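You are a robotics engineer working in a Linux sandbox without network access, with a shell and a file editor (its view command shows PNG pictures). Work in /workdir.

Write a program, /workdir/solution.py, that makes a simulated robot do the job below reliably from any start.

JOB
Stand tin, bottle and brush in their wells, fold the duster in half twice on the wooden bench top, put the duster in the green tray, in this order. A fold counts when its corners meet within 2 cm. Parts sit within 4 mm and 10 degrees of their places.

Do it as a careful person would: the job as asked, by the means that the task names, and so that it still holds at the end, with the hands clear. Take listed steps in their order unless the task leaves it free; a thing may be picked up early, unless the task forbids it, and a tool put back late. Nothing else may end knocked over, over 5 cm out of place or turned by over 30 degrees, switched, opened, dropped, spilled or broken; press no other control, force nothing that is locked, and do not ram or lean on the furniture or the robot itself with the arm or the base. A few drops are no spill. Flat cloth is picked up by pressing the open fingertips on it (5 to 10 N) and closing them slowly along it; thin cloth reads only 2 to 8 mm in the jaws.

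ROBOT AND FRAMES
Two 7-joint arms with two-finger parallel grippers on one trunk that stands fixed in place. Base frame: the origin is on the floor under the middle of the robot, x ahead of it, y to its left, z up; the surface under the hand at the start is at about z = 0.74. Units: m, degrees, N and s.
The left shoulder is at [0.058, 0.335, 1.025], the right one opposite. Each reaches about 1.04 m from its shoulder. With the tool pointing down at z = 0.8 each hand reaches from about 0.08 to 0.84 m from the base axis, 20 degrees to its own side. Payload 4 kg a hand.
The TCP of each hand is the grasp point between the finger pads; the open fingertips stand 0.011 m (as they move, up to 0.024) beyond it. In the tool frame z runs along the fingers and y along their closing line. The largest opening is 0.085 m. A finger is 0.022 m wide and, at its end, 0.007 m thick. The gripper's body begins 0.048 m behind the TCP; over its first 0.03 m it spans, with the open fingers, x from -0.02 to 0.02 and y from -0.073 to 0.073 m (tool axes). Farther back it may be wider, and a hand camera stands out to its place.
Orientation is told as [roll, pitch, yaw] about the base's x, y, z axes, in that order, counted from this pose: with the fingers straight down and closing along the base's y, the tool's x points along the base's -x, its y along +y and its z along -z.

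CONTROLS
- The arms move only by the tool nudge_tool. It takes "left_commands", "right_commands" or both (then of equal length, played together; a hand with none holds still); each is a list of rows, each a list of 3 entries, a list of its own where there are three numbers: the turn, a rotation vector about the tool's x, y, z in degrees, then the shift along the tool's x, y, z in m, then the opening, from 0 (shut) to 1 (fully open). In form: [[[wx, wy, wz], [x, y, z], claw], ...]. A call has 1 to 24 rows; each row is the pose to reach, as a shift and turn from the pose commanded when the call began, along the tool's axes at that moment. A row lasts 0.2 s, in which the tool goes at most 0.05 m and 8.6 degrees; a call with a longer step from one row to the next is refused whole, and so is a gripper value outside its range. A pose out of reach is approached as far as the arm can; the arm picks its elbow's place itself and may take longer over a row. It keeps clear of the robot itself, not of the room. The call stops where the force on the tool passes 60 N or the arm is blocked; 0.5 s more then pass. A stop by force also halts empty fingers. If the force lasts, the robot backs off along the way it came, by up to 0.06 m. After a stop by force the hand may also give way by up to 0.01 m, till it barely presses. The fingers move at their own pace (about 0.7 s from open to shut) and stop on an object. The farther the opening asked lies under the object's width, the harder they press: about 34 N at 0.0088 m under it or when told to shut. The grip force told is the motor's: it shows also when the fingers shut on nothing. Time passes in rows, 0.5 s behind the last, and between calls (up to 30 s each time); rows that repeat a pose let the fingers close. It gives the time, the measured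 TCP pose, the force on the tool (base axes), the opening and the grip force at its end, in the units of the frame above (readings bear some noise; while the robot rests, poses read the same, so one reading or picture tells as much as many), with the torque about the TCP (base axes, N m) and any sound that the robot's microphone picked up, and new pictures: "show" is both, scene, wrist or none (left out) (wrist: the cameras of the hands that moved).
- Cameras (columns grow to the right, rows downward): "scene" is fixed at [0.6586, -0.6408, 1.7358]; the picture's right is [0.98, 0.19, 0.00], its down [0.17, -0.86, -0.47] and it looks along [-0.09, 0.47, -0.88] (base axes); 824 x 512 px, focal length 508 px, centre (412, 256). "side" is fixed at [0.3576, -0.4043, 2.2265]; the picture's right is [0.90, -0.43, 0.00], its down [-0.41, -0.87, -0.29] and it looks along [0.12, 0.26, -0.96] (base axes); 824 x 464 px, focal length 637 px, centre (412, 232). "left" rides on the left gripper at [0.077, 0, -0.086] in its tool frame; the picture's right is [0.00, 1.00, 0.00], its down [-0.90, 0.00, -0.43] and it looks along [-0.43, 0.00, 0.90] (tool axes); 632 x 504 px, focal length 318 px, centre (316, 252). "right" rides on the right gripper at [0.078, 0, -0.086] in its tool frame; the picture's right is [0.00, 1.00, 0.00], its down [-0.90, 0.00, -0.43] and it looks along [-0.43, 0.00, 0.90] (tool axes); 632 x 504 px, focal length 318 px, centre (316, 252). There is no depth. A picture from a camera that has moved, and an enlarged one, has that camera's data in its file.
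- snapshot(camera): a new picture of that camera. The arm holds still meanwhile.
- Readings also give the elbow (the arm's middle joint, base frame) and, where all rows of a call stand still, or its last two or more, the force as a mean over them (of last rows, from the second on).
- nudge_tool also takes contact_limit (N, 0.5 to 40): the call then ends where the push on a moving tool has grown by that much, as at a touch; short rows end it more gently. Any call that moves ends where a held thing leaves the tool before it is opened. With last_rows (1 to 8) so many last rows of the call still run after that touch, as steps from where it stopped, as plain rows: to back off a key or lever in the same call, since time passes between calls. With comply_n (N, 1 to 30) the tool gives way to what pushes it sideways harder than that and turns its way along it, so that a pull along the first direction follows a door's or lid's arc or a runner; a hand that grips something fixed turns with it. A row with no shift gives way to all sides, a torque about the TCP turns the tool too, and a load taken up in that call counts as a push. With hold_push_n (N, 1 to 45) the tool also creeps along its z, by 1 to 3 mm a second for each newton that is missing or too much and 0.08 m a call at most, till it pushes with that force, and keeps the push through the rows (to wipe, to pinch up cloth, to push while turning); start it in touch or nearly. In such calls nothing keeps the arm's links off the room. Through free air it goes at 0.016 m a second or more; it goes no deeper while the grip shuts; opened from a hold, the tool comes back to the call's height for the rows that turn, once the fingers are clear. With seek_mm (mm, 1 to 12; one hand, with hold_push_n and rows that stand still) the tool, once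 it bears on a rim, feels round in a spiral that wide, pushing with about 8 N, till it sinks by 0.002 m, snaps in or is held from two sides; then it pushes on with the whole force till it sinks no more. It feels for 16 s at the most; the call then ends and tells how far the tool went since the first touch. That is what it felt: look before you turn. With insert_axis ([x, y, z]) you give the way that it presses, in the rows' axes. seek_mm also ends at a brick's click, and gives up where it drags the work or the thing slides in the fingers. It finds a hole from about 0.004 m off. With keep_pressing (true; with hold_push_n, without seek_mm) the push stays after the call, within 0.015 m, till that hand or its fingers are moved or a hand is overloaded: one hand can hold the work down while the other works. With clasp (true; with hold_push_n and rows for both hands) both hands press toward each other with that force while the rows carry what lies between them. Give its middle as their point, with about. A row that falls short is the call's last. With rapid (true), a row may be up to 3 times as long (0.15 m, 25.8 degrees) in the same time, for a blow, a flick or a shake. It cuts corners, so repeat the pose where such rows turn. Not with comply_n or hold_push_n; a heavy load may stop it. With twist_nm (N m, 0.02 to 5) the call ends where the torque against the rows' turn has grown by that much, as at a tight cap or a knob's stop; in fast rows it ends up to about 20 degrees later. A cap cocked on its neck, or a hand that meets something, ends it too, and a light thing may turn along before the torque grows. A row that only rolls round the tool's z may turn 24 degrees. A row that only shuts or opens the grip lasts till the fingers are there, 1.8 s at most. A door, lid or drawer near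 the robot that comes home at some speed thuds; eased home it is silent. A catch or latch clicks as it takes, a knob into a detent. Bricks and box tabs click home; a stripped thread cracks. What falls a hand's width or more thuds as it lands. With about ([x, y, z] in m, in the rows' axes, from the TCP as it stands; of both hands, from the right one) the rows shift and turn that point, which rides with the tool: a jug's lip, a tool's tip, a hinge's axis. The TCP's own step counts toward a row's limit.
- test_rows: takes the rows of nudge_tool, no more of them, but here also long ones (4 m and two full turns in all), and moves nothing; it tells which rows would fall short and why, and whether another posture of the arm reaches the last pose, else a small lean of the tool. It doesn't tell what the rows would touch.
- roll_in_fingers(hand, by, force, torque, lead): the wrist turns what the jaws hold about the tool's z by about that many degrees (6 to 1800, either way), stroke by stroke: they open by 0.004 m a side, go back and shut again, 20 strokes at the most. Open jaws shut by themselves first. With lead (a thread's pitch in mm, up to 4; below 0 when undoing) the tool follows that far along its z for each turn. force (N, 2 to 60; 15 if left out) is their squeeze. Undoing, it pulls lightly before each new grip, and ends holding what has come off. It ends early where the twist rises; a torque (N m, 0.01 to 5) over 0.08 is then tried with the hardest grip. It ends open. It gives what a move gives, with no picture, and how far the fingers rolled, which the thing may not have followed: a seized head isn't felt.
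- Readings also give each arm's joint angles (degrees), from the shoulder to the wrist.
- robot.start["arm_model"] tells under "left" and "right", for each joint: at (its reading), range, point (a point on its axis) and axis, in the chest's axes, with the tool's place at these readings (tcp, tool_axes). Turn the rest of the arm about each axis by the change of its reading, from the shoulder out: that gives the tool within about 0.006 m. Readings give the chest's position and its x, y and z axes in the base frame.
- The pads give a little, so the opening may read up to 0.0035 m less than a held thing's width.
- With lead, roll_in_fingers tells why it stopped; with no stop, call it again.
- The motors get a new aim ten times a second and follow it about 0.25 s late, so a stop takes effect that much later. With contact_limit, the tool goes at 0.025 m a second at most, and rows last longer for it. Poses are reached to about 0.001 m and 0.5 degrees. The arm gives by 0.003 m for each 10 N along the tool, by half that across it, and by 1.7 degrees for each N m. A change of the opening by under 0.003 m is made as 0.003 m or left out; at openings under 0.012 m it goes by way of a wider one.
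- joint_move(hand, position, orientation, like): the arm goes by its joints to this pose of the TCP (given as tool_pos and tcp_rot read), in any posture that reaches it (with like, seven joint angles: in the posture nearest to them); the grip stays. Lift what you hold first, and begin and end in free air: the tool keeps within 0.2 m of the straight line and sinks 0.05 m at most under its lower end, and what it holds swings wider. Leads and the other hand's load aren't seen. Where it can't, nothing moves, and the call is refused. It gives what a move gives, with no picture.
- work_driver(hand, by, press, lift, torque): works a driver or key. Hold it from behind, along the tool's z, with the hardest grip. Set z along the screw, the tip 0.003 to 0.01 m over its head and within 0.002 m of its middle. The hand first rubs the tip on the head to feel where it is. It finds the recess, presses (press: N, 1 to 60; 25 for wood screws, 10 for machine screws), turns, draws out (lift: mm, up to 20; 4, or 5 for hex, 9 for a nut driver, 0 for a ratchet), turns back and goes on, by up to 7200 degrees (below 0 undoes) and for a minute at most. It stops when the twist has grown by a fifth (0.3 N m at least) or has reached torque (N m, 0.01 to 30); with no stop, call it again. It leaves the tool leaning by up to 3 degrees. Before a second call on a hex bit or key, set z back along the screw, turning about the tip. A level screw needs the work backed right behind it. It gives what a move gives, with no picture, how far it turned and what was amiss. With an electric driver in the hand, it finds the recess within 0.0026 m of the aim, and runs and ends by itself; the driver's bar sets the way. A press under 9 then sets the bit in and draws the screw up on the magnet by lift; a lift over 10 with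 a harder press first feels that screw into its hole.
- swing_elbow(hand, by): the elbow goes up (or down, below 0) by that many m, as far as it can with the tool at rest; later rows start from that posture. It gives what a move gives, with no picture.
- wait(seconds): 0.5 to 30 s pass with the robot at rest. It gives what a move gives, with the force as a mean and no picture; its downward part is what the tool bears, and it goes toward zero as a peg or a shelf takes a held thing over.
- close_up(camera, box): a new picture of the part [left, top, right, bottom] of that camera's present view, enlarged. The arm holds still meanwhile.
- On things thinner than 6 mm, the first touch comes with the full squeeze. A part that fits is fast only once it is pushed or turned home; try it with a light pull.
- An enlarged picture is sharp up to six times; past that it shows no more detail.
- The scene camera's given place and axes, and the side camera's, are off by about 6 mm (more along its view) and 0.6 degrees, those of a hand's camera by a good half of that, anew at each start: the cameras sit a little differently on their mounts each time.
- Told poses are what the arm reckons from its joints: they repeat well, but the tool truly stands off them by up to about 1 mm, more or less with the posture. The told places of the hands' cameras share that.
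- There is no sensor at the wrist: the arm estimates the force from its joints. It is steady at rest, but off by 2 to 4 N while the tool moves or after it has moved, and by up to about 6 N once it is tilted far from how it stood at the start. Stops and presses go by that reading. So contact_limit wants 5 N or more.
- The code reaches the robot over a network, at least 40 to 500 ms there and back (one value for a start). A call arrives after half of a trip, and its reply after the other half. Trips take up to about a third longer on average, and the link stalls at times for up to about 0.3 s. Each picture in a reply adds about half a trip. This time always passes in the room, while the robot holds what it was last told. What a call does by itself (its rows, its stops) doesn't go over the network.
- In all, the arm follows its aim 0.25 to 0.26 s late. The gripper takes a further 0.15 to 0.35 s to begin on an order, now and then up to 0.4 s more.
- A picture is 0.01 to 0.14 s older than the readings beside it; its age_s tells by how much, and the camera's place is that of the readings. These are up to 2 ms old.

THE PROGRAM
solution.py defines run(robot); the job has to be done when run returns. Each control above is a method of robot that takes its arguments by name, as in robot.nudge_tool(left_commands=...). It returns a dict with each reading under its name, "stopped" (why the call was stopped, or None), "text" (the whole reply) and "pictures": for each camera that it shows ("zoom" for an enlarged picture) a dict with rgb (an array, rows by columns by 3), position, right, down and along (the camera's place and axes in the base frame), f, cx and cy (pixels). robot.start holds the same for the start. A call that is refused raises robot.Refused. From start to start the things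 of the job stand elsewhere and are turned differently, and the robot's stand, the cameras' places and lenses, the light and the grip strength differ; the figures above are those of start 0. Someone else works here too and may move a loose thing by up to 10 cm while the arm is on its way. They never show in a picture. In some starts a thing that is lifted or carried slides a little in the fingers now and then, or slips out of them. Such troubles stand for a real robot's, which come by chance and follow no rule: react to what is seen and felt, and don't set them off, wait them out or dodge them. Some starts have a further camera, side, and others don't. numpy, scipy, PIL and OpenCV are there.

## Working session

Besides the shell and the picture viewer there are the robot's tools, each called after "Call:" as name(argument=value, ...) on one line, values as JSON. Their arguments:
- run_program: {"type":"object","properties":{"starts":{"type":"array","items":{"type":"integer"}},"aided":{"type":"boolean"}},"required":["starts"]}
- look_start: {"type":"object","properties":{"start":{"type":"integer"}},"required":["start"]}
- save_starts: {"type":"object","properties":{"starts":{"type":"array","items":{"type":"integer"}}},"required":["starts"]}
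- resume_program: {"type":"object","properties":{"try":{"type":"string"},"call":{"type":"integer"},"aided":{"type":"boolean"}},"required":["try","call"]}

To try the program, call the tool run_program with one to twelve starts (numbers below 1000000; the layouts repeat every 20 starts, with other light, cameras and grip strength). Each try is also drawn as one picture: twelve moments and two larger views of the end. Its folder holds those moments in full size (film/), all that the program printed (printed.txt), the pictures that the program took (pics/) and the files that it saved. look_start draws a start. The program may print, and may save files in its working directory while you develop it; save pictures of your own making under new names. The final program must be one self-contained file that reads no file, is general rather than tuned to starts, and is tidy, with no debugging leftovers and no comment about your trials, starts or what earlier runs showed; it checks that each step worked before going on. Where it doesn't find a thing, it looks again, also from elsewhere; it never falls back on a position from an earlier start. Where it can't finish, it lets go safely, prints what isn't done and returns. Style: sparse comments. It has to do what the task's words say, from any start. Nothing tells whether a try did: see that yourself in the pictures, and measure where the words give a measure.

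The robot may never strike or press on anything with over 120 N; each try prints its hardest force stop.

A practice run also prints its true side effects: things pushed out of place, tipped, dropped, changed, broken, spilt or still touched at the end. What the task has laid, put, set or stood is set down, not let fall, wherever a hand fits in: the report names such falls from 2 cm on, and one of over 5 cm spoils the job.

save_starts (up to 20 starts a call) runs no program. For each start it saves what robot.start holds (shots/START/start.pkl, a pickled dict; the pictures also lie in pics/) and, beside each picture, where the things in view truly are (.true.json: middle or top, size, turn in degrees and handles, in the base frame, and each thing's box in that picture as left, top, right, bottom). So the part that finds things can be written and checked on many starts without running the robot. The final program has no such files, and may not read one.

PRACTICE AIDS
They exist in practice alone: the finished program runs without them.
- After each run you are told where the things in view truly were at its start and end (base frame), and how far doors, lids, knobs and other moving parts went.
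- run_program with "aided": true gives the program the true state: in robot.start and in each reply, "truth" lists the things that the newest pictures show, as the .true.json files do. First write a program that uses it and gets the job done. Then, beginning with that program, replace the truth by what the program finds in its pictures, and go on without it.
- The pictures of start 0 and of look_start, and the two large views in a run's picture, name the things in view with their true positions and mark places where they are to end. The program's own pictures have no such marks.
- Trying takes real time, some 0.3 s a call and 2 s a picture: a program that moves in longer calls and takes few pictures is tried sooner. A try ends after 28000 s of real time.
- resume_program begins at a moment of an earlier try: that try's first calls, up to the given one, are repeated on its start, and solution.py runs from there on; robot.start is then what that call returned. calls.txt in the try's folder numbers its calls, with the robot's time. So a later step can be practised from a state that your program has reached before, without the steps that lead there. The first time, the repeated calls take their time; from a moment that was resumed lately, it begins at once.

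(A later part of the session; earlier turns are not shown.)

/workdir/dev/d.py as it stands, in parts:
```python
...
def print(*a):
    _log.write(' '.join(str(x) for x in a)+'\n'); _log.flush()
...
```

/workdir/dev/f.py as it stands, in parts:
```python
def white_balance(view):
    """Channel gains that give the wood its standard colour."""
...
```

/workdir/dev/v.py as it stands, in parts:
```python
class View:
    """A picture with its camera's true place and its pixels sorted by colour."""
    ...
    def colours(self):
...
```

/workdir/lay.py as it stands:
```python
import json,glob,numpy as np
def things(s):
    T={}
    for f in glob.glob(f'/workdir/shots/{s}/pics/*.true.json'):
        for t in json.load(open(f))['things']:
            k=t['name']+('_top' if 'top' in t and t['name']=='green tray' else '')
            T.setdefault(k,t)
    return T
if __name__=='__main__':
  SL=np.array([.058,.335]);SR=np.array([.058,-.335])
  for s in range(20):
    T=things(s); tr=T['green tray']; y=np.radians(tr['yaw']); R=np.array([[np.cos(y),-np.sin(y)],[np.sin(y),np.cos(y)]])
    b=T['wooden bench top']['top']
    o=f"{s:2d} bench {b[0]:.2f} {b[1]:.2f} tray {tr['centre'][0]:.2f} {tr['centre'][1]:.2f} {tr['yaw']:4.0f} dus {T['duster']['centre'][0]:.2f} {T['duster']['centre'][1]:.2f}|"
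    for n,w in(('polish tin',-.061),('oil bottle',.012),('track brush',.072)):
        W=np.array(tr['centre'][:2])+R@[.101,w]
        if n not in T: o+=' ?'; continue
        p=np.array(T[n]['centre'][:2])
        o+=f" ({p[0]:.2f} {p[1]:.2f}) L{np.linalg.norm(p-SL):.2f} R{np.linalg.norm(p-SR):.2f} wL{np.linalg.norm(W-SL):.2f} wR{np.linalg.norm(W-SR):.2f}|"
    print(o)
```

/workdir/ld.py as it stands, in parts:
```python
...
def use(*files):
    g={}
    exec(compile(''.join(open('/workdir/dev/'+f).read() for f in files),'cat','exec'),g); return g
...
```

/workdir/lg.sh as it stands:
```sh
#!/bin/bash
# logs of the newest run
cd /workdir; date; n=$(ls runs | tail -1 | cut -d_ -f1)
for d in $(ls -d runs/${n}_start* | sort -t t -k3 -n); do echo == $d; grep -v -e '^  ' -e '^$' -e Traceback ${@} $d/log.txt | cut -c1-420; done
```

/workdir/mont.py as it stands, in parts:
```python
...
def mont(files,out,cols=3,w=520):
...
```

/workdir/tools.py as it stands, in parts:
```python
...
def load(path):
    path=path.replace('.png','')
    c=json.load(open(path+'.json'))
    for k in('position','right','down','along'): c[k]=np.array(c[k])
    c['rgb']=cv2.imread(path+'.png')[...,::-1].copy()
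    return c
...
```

```bash
cd /workdir && ./lg.sh; for s in 153 165; do tail -20 runs/019_start$s/log.txt | grep -A20 Traceback; done
```

```text
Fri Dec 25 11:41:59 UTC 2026
== runs/019_start140
tin right 22 -132 0.0147 True
21s gripped w50.0 F[-1 -2  0] inhand[-6.5  0.3 26.1] tilt0 z0 well[-163.   606.2] tray[ 1.1 -0.2]
30s touch w50.0 F[-1 -1  1] inhand[-5.7 -0.5 25.2] tilt0 z4 well[0.  0.2] tray[0.6 0.7]
34s let go w60.8 F[ 0 -2 -1] inhand[ -5.4  -0.5 126.1] tilt0 z4 well[0.  0.2] tray[0.6 0.7]
sits 0.87 [0.1 0.6 0. ]
bottle right 30 -137 0.0133 True
44s gripped w34.0 F[-1 -3 -1] inhand[-0.  -0.5 10.6] tilt0 z0 well[ 12.5 389.2] tray[0.3 0.8]
50s touch w34.0 F[-1 -2  3] inhand[-1.1 -0.3 10.3] tilt0 z4 well[-0.5  0.2] tray[0.5 1.3]
55s let go w44.4 F[0 0 0] inhand[ -0.2  -0.9 111.6] tilt0 z4 well[-0.5  1.2] tray[0.5 1.3]
sits 0.91 [-0.1  0.9  0. ]
brush right 30 -143 0.0118 True
65s gripped w22.0 F[ 0 -2  0] inhand[0.3 0.1 7.3] tilt0 z0 well[-13.4 394.3] tray[0.7 1.1]
75s touch w22.0 F[ 0 -2  2] inhand[0.9 0.4 7.7] tilt0 z20 well[0.6 2.3] tray[1.4 1.3]
80s seek w22.0 F[ 0 -2  1] inhand[1.1 0.  7.7] tilt0 z4 well[ 1.9 -1.4] tray[4.4 0.3] right joints allow a turn about the tool's z of: [130.0, -280.0] the right tool went since the first touch: [-0.0036, -0.0014, -0.0159] stopped in row 3 (right hand): it sank and bears again, or is held from two sides; the commanded pose is now the measured one
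84s let go w31.6 F[ 0 -3  1] inhand[  1.    0.6 108.2] tilt0 z4 well[ 1.9 -1.4] tray[4.4 0.3]
sits 0.74 [0.2 0.3 0. ]
87s seen [323.3 310.2] 0.95 yaw5 top23 D 315 319 | 313 298 | 446 434 err4
108s pinch w2.4/2.4
116s laid1 None w2.4/2.4
122s seen [158.9 322.1] 0.98 yaw0 top12 D 10 5 | 319 318 | 321 316
141s pinch w85.3/4.0
152s ridge w85.3/2.7
lay right [520.   8. 750.] 90 -180 40
158s hang None w85.3/2.7 top208 D 6 31 | 12 33 | 36 6 (-1 6 11) (2 -5 6) (-5 -3 -24) (3 2 8)
166s laid None w85.3/29.6
169s seen [147.8 188. ] 0.79 yaw-4 top59 D 4 37 | 11 33 | 31 7 (-4 -6 3) (5 -11 -2) (-1 25 -1) (-1 -8 1)
174s seen [147.1 187.8] 0.79 yaw-5 top59 D 4 37 | 11 33 | 31 7 (-4 -6 3) (5 -11 -2) (-1 25 -1) (-1 -8 1)
183s scoop w85.3/2.4
lay right [ 590.5 -353.8  753. ] 93 -177 32
189s hang None w85.3/2.4 top199 D 11 37 | 11 34 | 35 14 (-1 8 7) (-8 0 10) (2 -6 -25) (6 -1 8)
196s laid None w85.3/30.0
<run_path>.Trouble: the duster is nowhere to be seen
== runs/019_start153
tin left 22 277 0.0097 True
22s gripped w49.6 F[1 1 1] inhand[-5.1 -0.2 26.5] tilt0 z0 well[ 24.4 505.2] tray[0.8 2.9]
34s touch w49.3 F[ 0 -1  1] inhand[-5.9  0.4 31.4] tilt0 z4 well[0.4 0.2] tray[-0.1  0.1]
39s let go w59.8 F[1 0 1] inhand[ -6.3   0.1 130.7] tilt0 z4 well[-0.6  0.2] tray[-0.1  0.1]
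sits 0.93 [ 0.3 -0.5  0. ]
bottle right 12 -130 0.0159 True
52s gripped w34.0 F[0 0 1] inhand[-1.2  0.5  8. ] tilt2 z0 well[-35.2 446.2] tray[0.6 0. ]
60s touch w34.0 F[ 0  0 -1] inhand[-2.2  0.6 14.9] tilt2 z18 well[1.6 1. ] tray[0.9 1.8]
78s seek w34.0 F[-3  0  8] inhand[-2.1  0.1 14.7] tilt1 z4 well[0.8 0.2] tray[ 0.9 -5.2] right joints allow a turn about the tool's z of: [250.0, -210.0] the right tool went since the first touch: [0.0011, 0.0058, -0.0003]
83s let go w44.5 F[ 1 -1  0] inhand[ -2.5  -2.4 114.3] tilt0 z4 well[-0.2  0.2] tray[ 0.9 -5.2]
sits 0.87 [ 0.3 -0.1  0. ]
brush left 0 180 0.015 True
95s gripped w22.1 F[1 1 1] inhand[-0.2 -0.3  4.9] tilt0 z0 well[ 92.5 503.7] tray[-1.2  2.3]
103s touch w22.1 F[0 2 5] inhand[-0.4 -0.   4.6] tilt0 z4 well[ 0.5 -0.3] tray[1.  0.2]
108s let go w31.6 F[1 1 2] inhand[  0.2  -0.2 105.8] tilt0 z4 well[ 0.5 -0.3] tray[1.  0.2]
sits 0.54 [ 0.4 -0.6  0. ]
<run_path>.Trouble: the brush is nowhere to be seen
== runs/019_start165
tin right 30 -124 0.0135 True
22s gripped w50.0 F[0 1 0] inhand[-5.8  0.7 25.4] tilt1 z0 well[ 39.4 665. ] tray[-1.3 -2.4]
31s touch w49.6 F[0 1 1] inhand[-7.6 -0.4 27. ] tilt2 z4 well[ 0.4 -0. ] tray[ 0.3 -0.5]
35s let go w60.4 F[ 1  0 -1] inhand[ -8.6  -0.4 127.7] tilt0 z4 well[ 0.4 -0. ] tray[ 0.3 -0.5]
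sits 0.83 [0.9 0.3 0. ]
bottle left 44 179 0.0081 True
46s gripped w34.0 F[ 0  0 -1] inhand[ 0.2 -0.  12.7] tilt0 z0 well[ 87.5 703.2] tray[ 0.5 -1.9]
57s touch w33.6 F[0 0 2] inhand[-0.9 -0.  12. ] tilt0 z4 well[-0.5 -0.8] tray[-1.  -0.3]
61s let go w44.4 F[0 0 1] inhand[ -1.3   0.1 112.4] tilt0 z4 well[-0.5 -0.8] tray[-1.  -0.3]
sits 0.92 [ 0.7 -0.6  0. ]
brush right 44 -131 0.0003 False
77s gripped w22.0 F[1 2 0] inhand[ 3.  -0.2 11.2] tilt0 z0 well[ 17.6 617.1] tray[-0.9 -0.3]
85s touch w21.6 F[2 0 1] inhand[ 3.1  0.9 11.6] tilt1 z4 well[-76.4 139.1] tray[-0.9 -0.3]
89s let go w31.6 F[2 0 0] inhand[  2.   -0.3 110.9] tilt0 z4 well[-77.4 138.1] tray[-0.9 -0.3]
sits 0.19 [-25.5   3.1   0. ]
brush right 0 -159 -0.0012 True
brush right 0 -159 -0.0012 True
brush right 0 -159 -0.0012 True
brush right 0 -159 -0.0012 True
brush right 0 -159 -0.0012 True
brush right 0 -159 -0.0012 True
brush right 0 -159 -0.0012 True
brush right 0 -159 -0.0012 True
brush right 0 -159 -0.0012 True
brush right 0 -159 -0.0012 True
brush right 0 -159 -0.0012 True
<run_path>.Trouble: the brush does not stand in its well
== runs/019_start166
tin right 30 -139 0.0134 True
20s gripped w49.7 F[-1 -1  1] inhand[-7.7  0.7 25.4] tilt0 z0 well[ 42. 410.] tray[0.5 0.3]
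30s touch w49.1 F[-1 -1  2] inhand[-10.2   0.3  29.7] tilt0 z4 well[ -83. -131.] tray[0.5 0.3]
34s let go w60.3 F[ 0 -1  0] inhand[-10.4   0.  128.5] tilt0 z4 well[ -84. -131.] tray[0.5 0.3]
sits 0.0 [0. 0. 0.]
tin lying right 0 -46 0.0107
tin right 0 -177 0.017 True
55s gripped w49.7 F[0 0 1] inhand[-0.9 -0.2 23.9] tilt0 z4 well[ -84. -130.] tray[0.4 0.3]
61s touch w49.7 F[0 0 1] inhand[-1.5 -0.1 23. ] tilt0 z4 well[1. 0.] tray[1.4 0.9]
66s let go w60.1 F[0 1 1] inhand[ -2.7   0.1 123.8] tilt0 z4 well[ 1. -1.] tray[1.4 0.9]
sits 0.71 [0.4 0.3 0. ]
bottle right 12 -122 0.0158 True
76s gripped w34.1 F[0 0 0] inhand[-0.6  0.1  9.3] tilt0 z0 well[-169.9  435.8] tray[0.7 0.5]
87s touch w34.1 F[-1 -1  2] inhand[-0.4  0.9  9.2] tilt0 z4 well[ -11.9 -142.2] tray[0.7 0.5]
91s let go w43.7 F[0 0 1] inhand[ -0.7   0.8 108.9] tilt0 z4 well[ -11.9 -142.2] tray[0.7 0.5]
sits 0.0 [0. 0. 0.]
bottle right 0 -177 0.0179 True
102s gripped w34.1 F[ 0 -1  2] inhand[-0.8 -0.   7.5] tilt0 z4 well[ -11.9 -142.2] tray[ 0.6 -0.1]
108s touch w34.1 F[-1 -1  1] inhand[-1.1  0.2  7.4] tilt0 z4 well[1.1 0.8] tray[2.  0.2]
112s let go w44.5 F[ 0 -1  0] inhand[ -1.8   0.4 108. ] tilt0 z4 well[1.1 0.8] tray[2.  0.2]
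sits 0.92 [-0.2  0.7  0. ]
brush left 0 176 0.015 True
122s gripped w22.1 F[0 0 2] inhand[2.  0.2 4.3] tilt0 z0 well[ 57.4 443.4] tray[1.4 0.2]
129s touch w22.1 F[-1  0  6] inhand[ 2.5 -0.4  4.6] tilt1 z4 well[2.4 0.4] tray[-0.7 -0.5]
134s let go w32.5 F[ 0 -1  0] inhand[  2.    0.7 104.9] tilt0 z4 well[ 1.4 -0.6] tray[-0.7 -0.5]
sits 0.67 [ 0.2 -0.1  0. ]
137s seen [322.2 308.5] 0.95 yaw5 top23 D 315 319 | 312 298 | 445 434 err5
159s pinch w2.3/2.3
167s laid1 None w2.3/2.3
173s seen [159.1 321.5] 0.97 yaw-0 top12 D 10 5 | 319 318 | 321 316
186s pinch w85.3/3.6
201s ridge w85.3/4.7
lay right [460.  68. 750.] 90 -180 40
207s hang None w85.3/4.7 top198 D 18 8 | 13 4 | 15 10 (-10 2 5) (0 -5 1) (3 1 -3) (7 1 -2)
215s laid None w85.3/29.9
218s seen [159.7 163.3] 0.96 yaw-1 top19 D 13 8 | 11 7 | 7 12 (-7 -1 2) (2 -6 -3) (-1 2 -1) (6 5 1)
228s scoop w85.3/3.9
lay right [ 662.7 -337.3  753. ] 171 -99 16
235s hang None w85.3/3.6 top199 D 12 24 | 36 7 | 14 26 (-14 -2 5) (21 4 -3) (-2 -4 -1) (-5 2 -2)
242s laid None w85.3/29.9
<run_path>.Trouble: the duster is nowhere to be seen
Traceback (most recent call last):
  File "solution.py", line 1069, in run
    for it in a.items: a.stand(it)
                       ~~~~~~~^^^^
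  File "solution.py", line 855, in stand
    raise Trouble(f'the {item.name} is nowhere to be seen')
<run_path>.Trouble: the brush is nowhere to be seen

Traceback (most recent call last):
  File "solution.py", line 1069, in run
    for it in a.items: a.stand(it)
                       ~~~~~~~^^^^
  File "solution.py", line 860, in stand
    raise Trouble(f'the {item.name} does not stand in its well')
<run_path>.Trouble: the brush does not stand in its well
```

```bash
cd /workdir && ls runs/019_start166/pics | tr '\n' ' '; echo; ls runs/019_start153/pics | tr '\n' ' '; echo; ls runs/019_start165/pics | tr '\n' ' '; echo; head -60 runs/019_start166/calls.txt | cut -c1-150; cat mont.py
```

```text
000_left.json 000_left.png 000_right.json 000_right.png 000_scene.json 000_scene.png 000_side.json 000_side.png 003_left.json 003_left.png 004_right.json 004_right.png 007_right.json 007_right.png 009_right.json 009_right.png 014_right.json 014_right.png 023_right.json 023_right.png 026_right.json 026_right.png 029_right.json 029_right.png 033_right.json 033_right.png 035_right.json 035_right.png 040_right.json 040_right.png 047_right.json 047_right.png 050_right.json 050_right.png 052_right.json 052_right.png 057_right.json 057_right.png 066_right.json 066_right.png 068_right.json 068_right.png 071_right.json 071_right.png 073_right.json 073_right.png 078_right.json 078_right.png 085_right.json 085_right.png 088_left.json 088_left.png 090_left.json 090_left.png 095_left.json 095_left.png 102_left.json 102_left.png 104_left.json 104_left.png 108_left.json 108_left.png 109_right.json 109_right.png 120_right.json 120_right.png 123_right.json 123_right.png 141_right.json 141_right.png 143_right.json 143_right.png 155_right.json 155_right.png 157_right.json 157_right.png 159_right.json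 159_right.png 162_left.json 162_left.png 164_left.json 164_left.png 166_right.json 166_right.png 168_left.json 168_left.png 171_left.json 171_left.png 173_right.json 173_right.png 
000_left.json 000_left.png 000_right.json 000_right.png 000_scene.json 000_scene.png 000_side.json 000_side.png 003_left.json 003_left.png 004_right.json 004_right.png 007_left.json 007_left.png 009_left.json 009_left.png 016_left.json 016_left.png 023_left.json 023_left.png 026_right.json 026_right.png 028_right.json 028_right.png 033_right.json 033_right.png 042_right.json 042_right.png 046_left.json 046_left.png 048_left.json 048_left.png 053_left.json 053_left.png 061_left.json 061_left.png 064_right.json 064_right.png 066_right.json 066_right.png 068_right.json 068_right.png 071_left.json 071_left.png 073_left.json 073_left.png 076_right.json 076_right.png 078_left.json 078_left.png 081_left.json 081_left.png 083_right.json 083_right.png 
000_left.json 000_left.png 000_right.json 000_right.png 000_scene.json 000_scene.png 000_side.json 000_side.png 003_left.json 003_left.png 004_right.json 004_right.png 007_right.json 007_right.png 009_right.json 009_right.png 016_right.json 016_right.png 023_right.json 023_right.png 026_left.json 026_left.png 028_left.json 028_left.png 035_left.json 035_left.png 042_left.json 042_left.png 046_right.json 046_right.png 048_right.json 048_right.png 060_right.json 060_right.png 063_right.json 063_right.png 065_right.json 065_right.png 067_right.json 067_right.png 070_left.json 070_left.png 072_left.json 072_left.png 075_right.json 075_right.png 078_right.json 078_right.png 080_right.json 080_right.png 083_right.json 083_right.png 085_left.json 085_left.png 088_left.json 088_left.png 090_right.json 090_right.png 094_right.json 094_right.png 096_right.json 096_right.png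 098_right.json 098_right.png 101_left.json 101_left.png 103_left.json 103_left.png 106_right.json 106_right.png 109_right.json 109_right.png 111_right.json 111_right.png 114_right.json 114_right.png 116_left.json 116_left.png 118_left.json 118_left.png 121_right.json 121_right.png 124_right.json 124_right.png 126_right.json 126_right.png 128_right.json 128_right.png 131_left.json 131_left.png 133_left.json 133_left.png 135_right.json 135_right.png 139_right.json 139_right.png 141_right.json 141_right.png 143_right.json 143_right.png 145_left.json 145_left.png 148_left.json 148_left.png 150_right.json 150_right.png 153_right.json 153_right.png 155_right.json 155_right.png 158_right.json 158_right.png 160_left.json 160_left.png 162_left.json 162_left.png 165_right.json 165_right.png 168_right.json 168_right.png 170_right.json 170_right.png 172_right.json 172_right.png 174_left.json 174_left.png 177_left.json 177_left.png 179_right.json 179_right.png 182_right.json 182_right.png 184_right.json 184_right.png 186_right.json 186_right.png 189_left.json 189_left.png 191_left.json 191_left.png 193_right.json 193_right.png 196_right.json 196_right.png 198_right.json 198_right.png 201_right.json 201_right.png 203_left.json 203_left.png 205_left.json 205_left.png 208_right.json 208_right.png 211_right.json 211_right.png 213_right.json 213_right.png 215_right.json 215_right.png 217_left.json 217_left.png 219_left.json 219_left.png 222_right.json 222_right.png 
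1 6.4 s nudge_tool
2 6.5 s snapshot
3 6.7 s snapshot
4 13.7 s nudge_tool
5 13.8 s snapshot
6 15.0 s nudge_tool
7 15.2 s snapshot
8 16.9 s nudge_tool
9 19.5 s nudge_tool
10 23.6 s nudge_tool
11 23.7 s snapshot
12 26.8 s nudge_tool
13 27.6 s nudge_tool
14 29.8 s nudge_tool
15 32.0 s nudge_tool
16 33.0 s nudge_tool
17 34.1 s nudge_tool
18 34.2 s snapshot
19 37.3 s nudge_tool
20 37.4 s snapshot
21 42.7 s nudge_tool
22 42.8 s snapshot
23 43.9 s nudge_tool
24 48.8 s nudge_tool
25 48.9 s snapshot
26 50.4 s nudge_tool
27 50.5 s snapshot
28 52.4 s nudge_tool
29 55.2 s nudge_tool
30 57.9 s nudge_tool
31 58.0 s snapshot
32 58.9 s nudge_tool
33 61.3 s nudge_tool
34 63.2 s nudge_tool
35 64.4 s nudge_tool
36 65.6 s nudge_tool
37 65.7 s snapshot
38 70.1 s nudge_tool
39 70.3 s snapshot
40 71.4 s nudge_tool
41 71.6 s snapshot
42 73.3 s nudge_tool
43 75.9 s nudge_tool
44 80.4 s nudge_tool
45 80.5 s snapshot
46 83.7 s nudge_tool
47 84.5 s nudge_tool
48 86.8 s nudge_tool
49 88.6 s nudge_tool
50 89.7 s nudge_tool
51 90.8 s nudge_tool
52 91.0 s snapshot
53 93.1 s nudge_tool
54 93.3 s snapshot
55 96.0 s nudge_tool
56 96.1 s snapshot
57 97.3 s nudge_tool
58 97.4 s snapshot
59 99.2 s nudge_tool
60 101.9 s nudge_tool
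import sys,cv2,numpy as np,glob,os
def mont(files,out,cols=3,w=520):
    ims=[]
    for f in files:
        im=cv2.imread(f) if isinstance(f,str) else f
        h=int(w*0.8); s=min(w/im.shape[1],h/im.shape[0])
        im=cv2.resize(im,None,fx=s,fy=s,interpolation=cv2.INTER_AREA)
        c=np.zeros((h,w,3),np.uint8); c[:im.shape[0],:im.shape[1]]=im[:h,:w]
        if isinstance(f,str): cv2.putText(c,os.path.basename(f)[:-4],(4,16),0,0.5,(0,0,255),1)
        ims.append(c)
    while len(ims)%cols: ims.append(ims[0]*0)
    cv2.imwrite(out,np.vstack([np.hstack(ims[i:i+cols]) for i in range(0,len(ims),cols)]))
if __name__=='__main__':
    mont(sys.argv[3:],'/workdir/v/m.png',int(sys.argv[1]),int(sys.argv[2]))
```

```bash
cd /workdir && A=runs/019_start166/pics; B=runs/019_start153/pics; C=runs/019_start165/pics; python3 mont.py 4 480 $A/014_right.png $A/023_right.png $A/026_right.png $A/057_right.png $A/143_right.png $A/155_right.png $B/061_left.png $B/064_right.png $C/063_right.png $C/065_right.png $C/067_right.png runs/019_start140/pics/$(ls runs/019_start140/pics | grep png | tail -9 | head -1)
```

```text
(no output)
```

View /workdir/v/m.png

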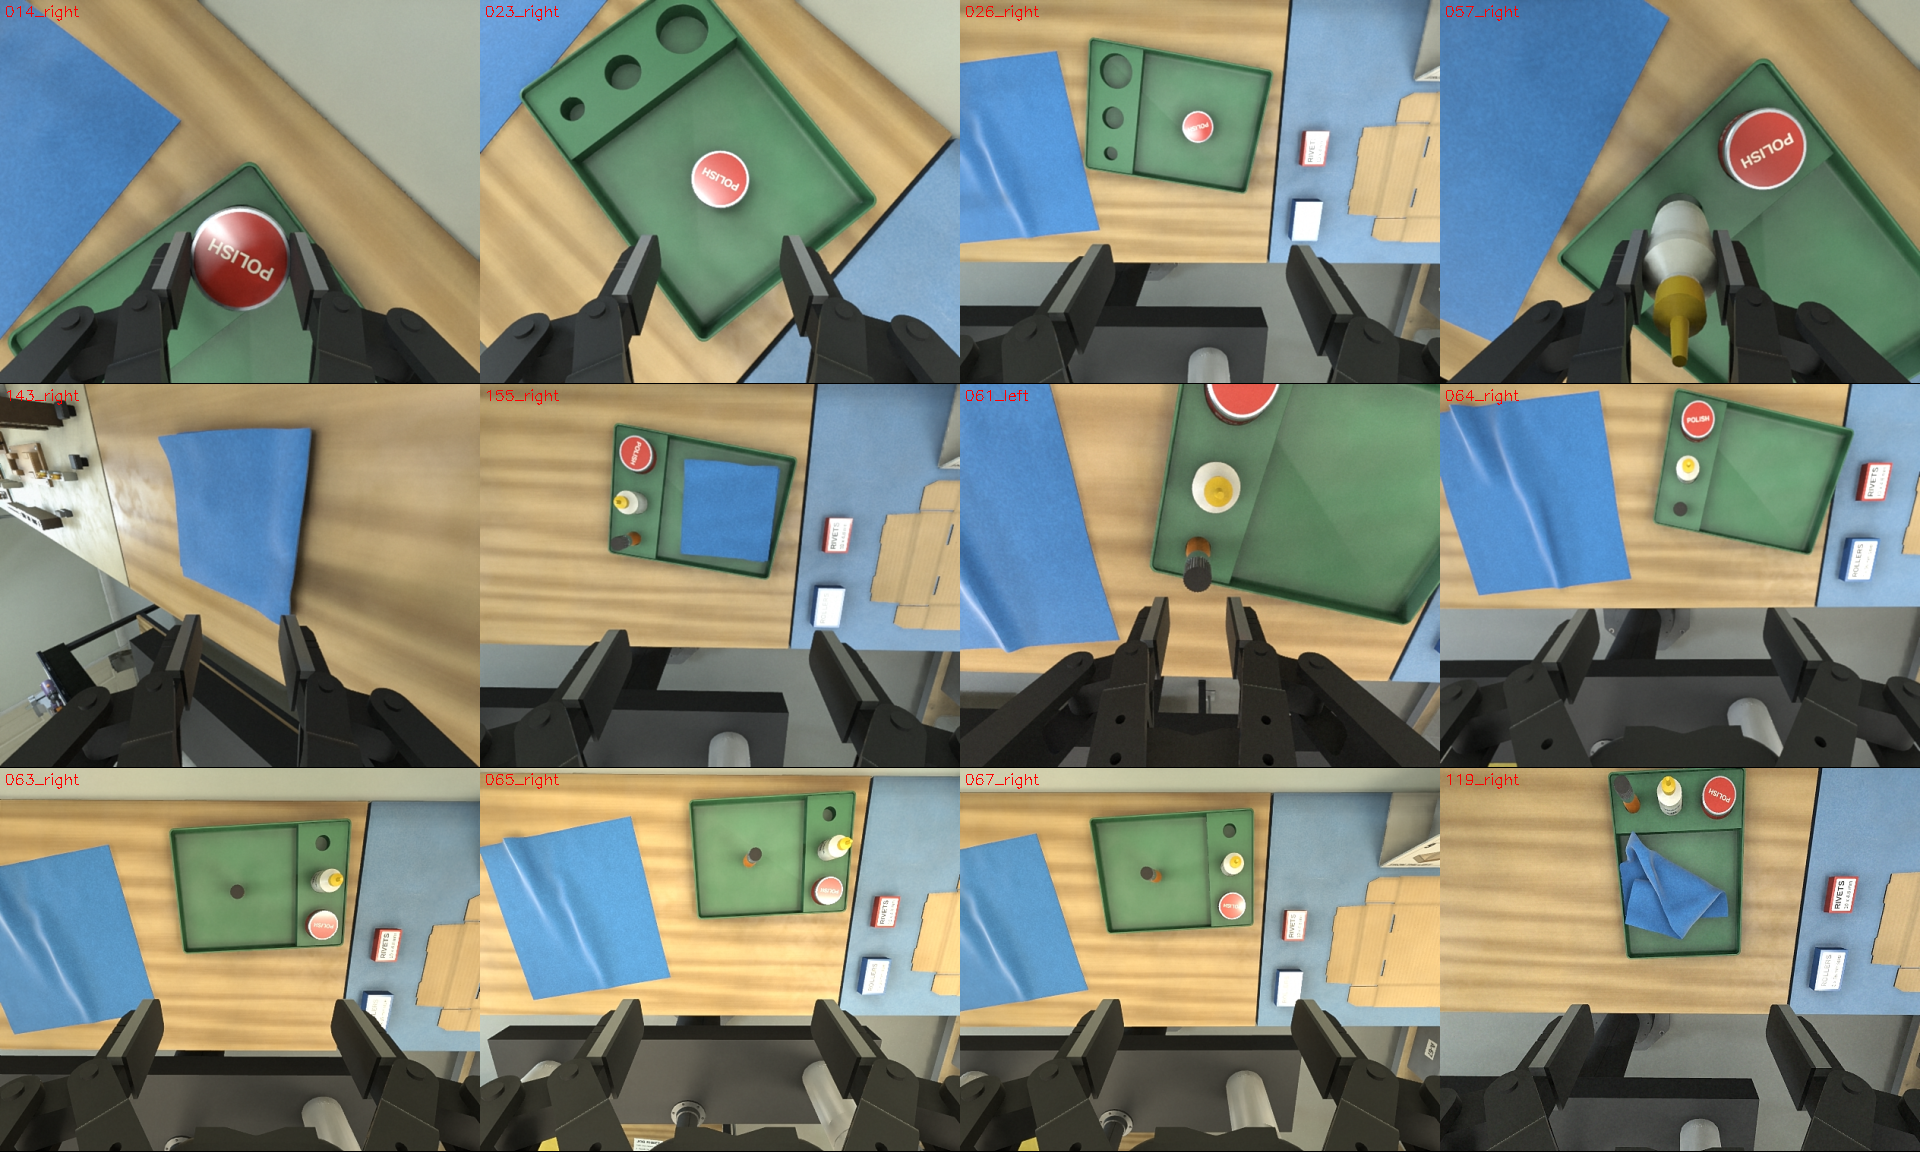

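```bash
cd /workdir && cat ld.py; cat > t13.py <<'E'
from ld import *
import json,sys
globals().update(use('m.py','v.py','f.py'))
from mont import mont
def pic(f):
    d=json.load(open(f[:-4]+'.json')); d={k:np.array(v) if isinstance(v,list) else v for k,v in d.items()}
    d['rgb']=cv2.imread(f)[...,::-1].copy(); return d
if __name__=='__main__':
  ims=[]
  for f in sys.argv[1:]:
    p=pic(f); h=f[:-4].split('_')[-1]; g=white_balance(View(pic(f.rsplit('/',1)[0]+f'/000_{h}.png')))
    v=View(p,gains=g); im=np.full(v.raw.shape,255,np.uint8)
    for c,col in dict(grey=(200,200,200),wood=(100,155,200),green=(0,160,0),blue=(255,0,0),dark=(0,0,0),red=(0,0,255),orange=(0,100,255),yellow=(0,255,255)).items(): im[v.colours[c]]=col
    ims.append(im)
  mont(ims,'v/m.png',4,480)
E
A=runs/019_start166/pics; B=runs/019_start153/pics; C=runs/019_start165/pics; cat $A/014_right.json; python3 t13.py $A/014_right.png $A/023_right.png $A/026_right.png $A/155_right.png $B/061_left.png $B/064_right.png $C/070_left.png $C/072_left.png $C/075_right.png $C/067_right.png $C/078_right.png $C/080_right.png
```

```text
import pickle,os,json,glob,time,sys
from tools import load,sv
from lay import things
def use(*files):
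    g={}
    exec(compile(''.join(open('/workdir/dev/'+f).read() for f in files),'cat','exec'),g); return g
class R:
    def __init__(s,n): s.start=pickle.load(open(f'/workdir/shots/{n}/start.pkl','rb'))
STARTS=sorted(int(x) for x in os.listdir('/workdir/shots'))
{"position": [0.6945, -0.1636, 0.938], "right": [0.6983, -0.7159, -0.0005], "down": [-0.7137, -0.6961, -0.0776], "along": [0.0553, 0.0545, -0.997], "f": 317.6, "cx": 316.0, "cy": 252.0, "age_s": 0.052}
```

View /workdir/v/m.png

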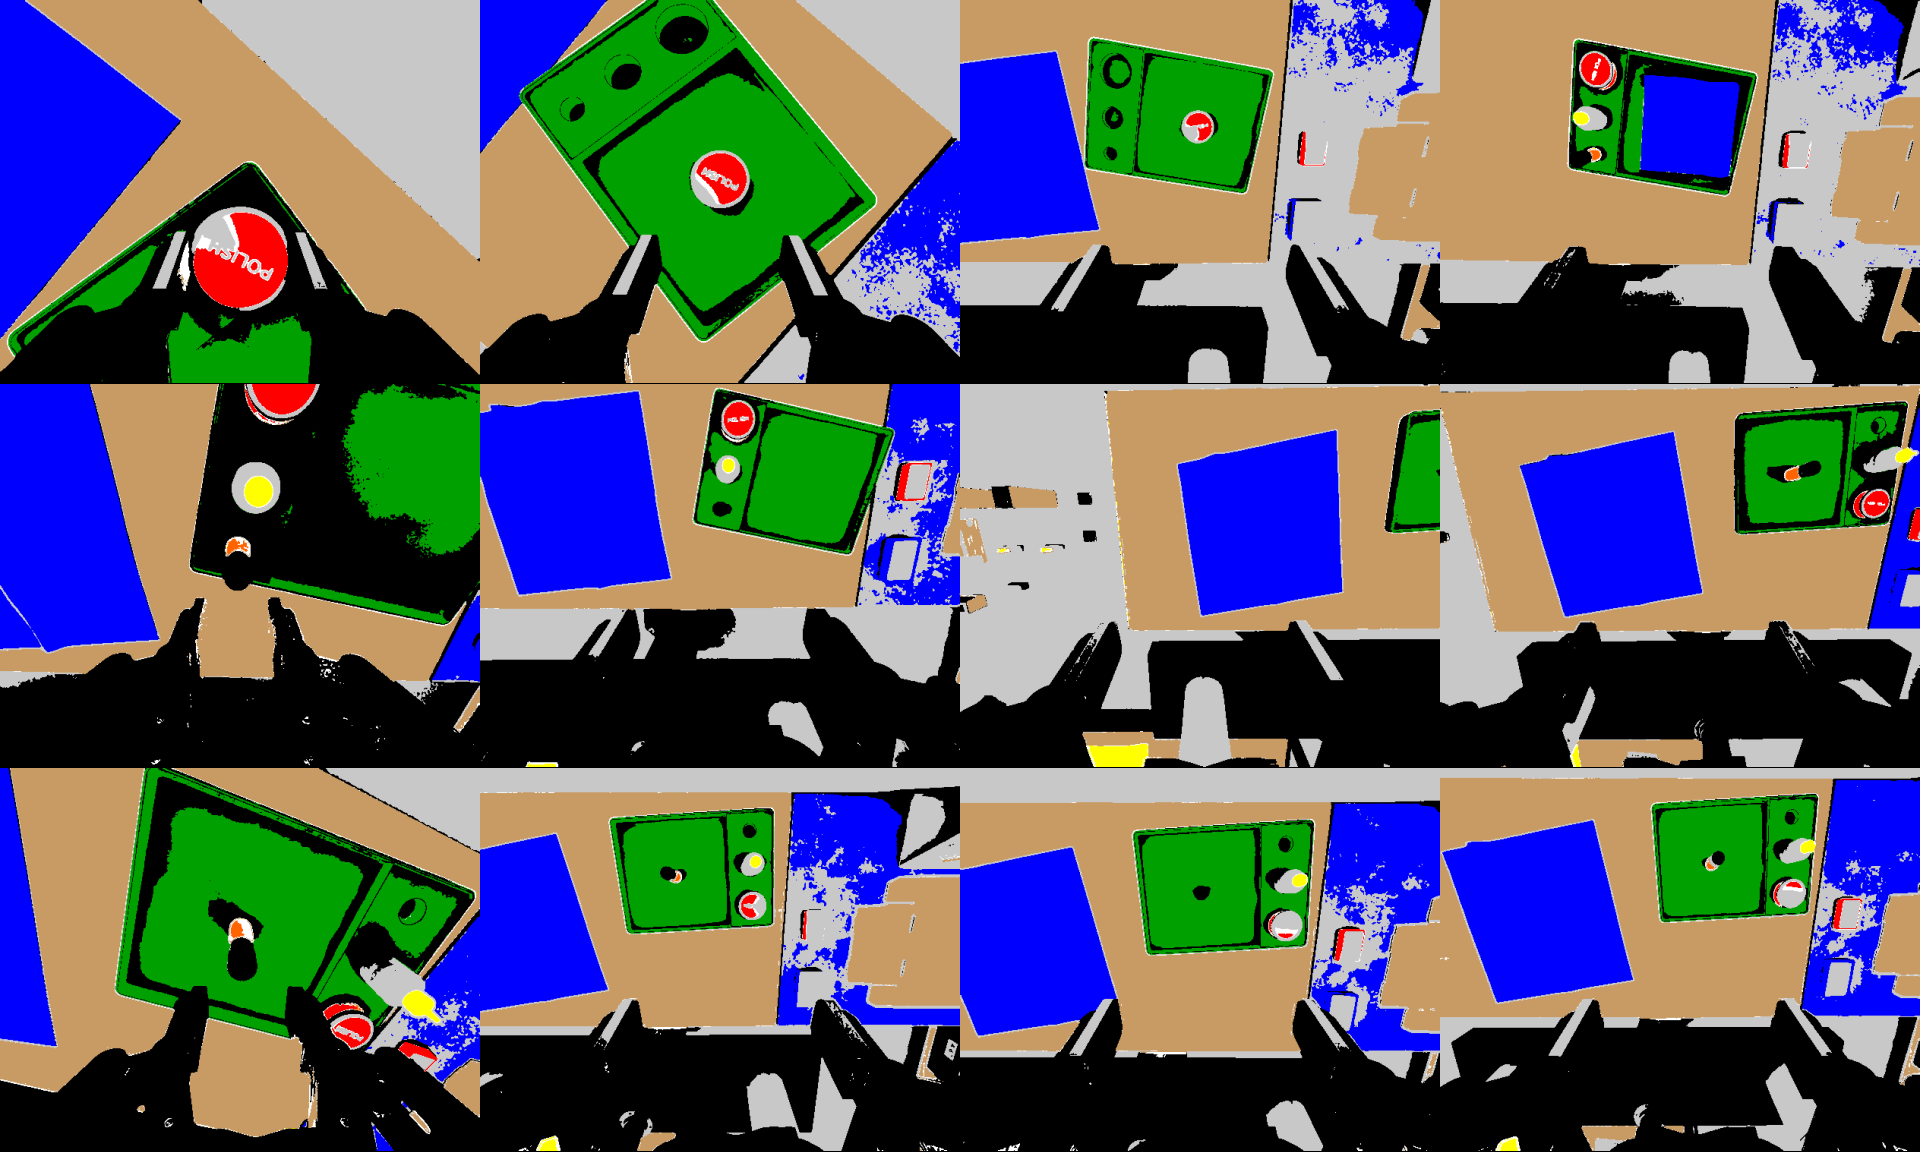

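```bash
cd /workdir && cat > t14.py <<'E'
from t13 import *
def show(f,boxes):
    h=f[:-4].split('_')[-1]; g=white_balance(View(pic(f.rsplit('/',1)[0]+f'/000_{h}.png'))); v=View(pic(f),gains=g)
    H=cv2.cvtColor(v.rgb,cv2.COLOR_RGB2HSV)
    for n,(x,y,r) in boxes.items():
        x=int(x*632/480); y=int(y*632/480); a=H[y-r:y+r+1,x-r:x+r+1].reshape(-1,3)
        print(f[-22:],n,np.percentile(a,[5,50,95],axis=0).T.round(2).tolist())
C='runs/019_start165/pics/';B='runs/019_start153/pics/';A='runs/019_start166/pics/'
show(C+'075_right.png',dict(orange=(241,160,7),crown=(242,197,8),fing=(195,260,6),shade=(220,140,4),deck=(375,175,6),fing2=(300,270,6)))
show(B+'061_left.png',dict(orange=(238,160,5),crown=(238,195,8),deck=(260,50,8),fing=(150,310,8)))
show(A+'155_right.png',dict(orange=(156,155,2),floor=(250,180,2),cloth=(250,120,9)))
show(A+'014_right.png',dict(fing=(160,290,6),fing2=(100,340,6),glare=(215,230,6)))
show(C+'078_right.png',dict(glare=(322,150,5),crown=(241,124,3),side=(420,60,9)))
E
python3 t14.py
```

```text
165/pics/075_right.png orange [[27.3, 28.34, 30.4], [0.74, 0.79, 0.8], [106.92, 129.3, 159.33]]
165/pics/075_right.png crown [[31.36, 33.29, 35.39], [0.24, 0.25, 0.26], [63.26, 68.63, 71.3]]
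165/pics/075_right.png fing [[36.34, 40.23, 44.6], [0.19, 0.3, 0.35], [45.0, 69.73, 109.53]]
165/pics/075_right.png shade [[96.65, 97.99, 98.94], [0.3, 0.31, 0.31], [109.61, 113.9, 118.93]]
165/pics/075_right.png deck [[105.66, 107.99, 111.9], [0.31, 0.33, 0.34], [85.13, 99.73, 110.9]]
165/pics/075_right.png fing2 [[31.37, 33.56, 36.23], [0.28, 0.36, 0.4], [62.68, 66.12, 69.87]]
t153/pics/061_left.png orange [[26.6, 28.05, 29.41], [0.75, 0.77, 0.79], [79.43, 99.24, 122.37]]
t153/pics/061_left.png crown [[31.85, 35.32, 38.22], [0.24, 0.25, 0.27], [51.29, 53.5, 55.29]]
t153/pics/061_left.png deck [[94.96, 97.87, 99.59], [0.27, 0.29, 0.29], [109.32, 113.49, 115.83]]
t153/pics/061_left.png fing [[34.2, 38.84, 43.55], [0.22, 0.27, 0.29], [39.77, 42.39, 58.82]]
166/pics/155_right.png orange [[25.02, 25.34, 25.48], [0.83, 0.83, 0.84], [136.6, 144.37, 159.29]]
166/pics/155_right.png floor [[88.74, 90.83, 92.67], [0.26, 0.27, 0.28], [120.01, 121.61, 124.56]]
166/pics/155_right.png cloth [[204.34, 204.78, 205.33], [0.51, 0.52, 0.52], [169.08, 173.71, 177.49]]
166/pics/014_right.png fing [[38.5, 40.99, 46.48], [0.19, 0.2, 0.23], [50.08, 73.67, 138.2]]
166/pics/014_right.png fing2 [[36.37, 42.75, 47.63], [0.21, 0.23, 0.25], [31.23, 37.35, 41.11]]
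166/pics/014_right.png glare [[24.19, 30.37, 30.74], [0.22, 0.22, 0.27], [294.82, 296.2, 296.51]]
165/pics/078_right.png glare [[4.79, 23.7, 346.77], [0.05, 0.15, 0.29], [219.93, 260.33, 260.94]]
165/pics/078_right.png crown [[29.54, 31.16, 32.53], [0.25, 0.25, 0.26], [82.61, 83.88, 85.16]]
165/pics/078_right.png side [[203.12, 204.7, 206.13], [0.15, 0.17, 0.19], [162.96, 170.47, 175.2]]
```

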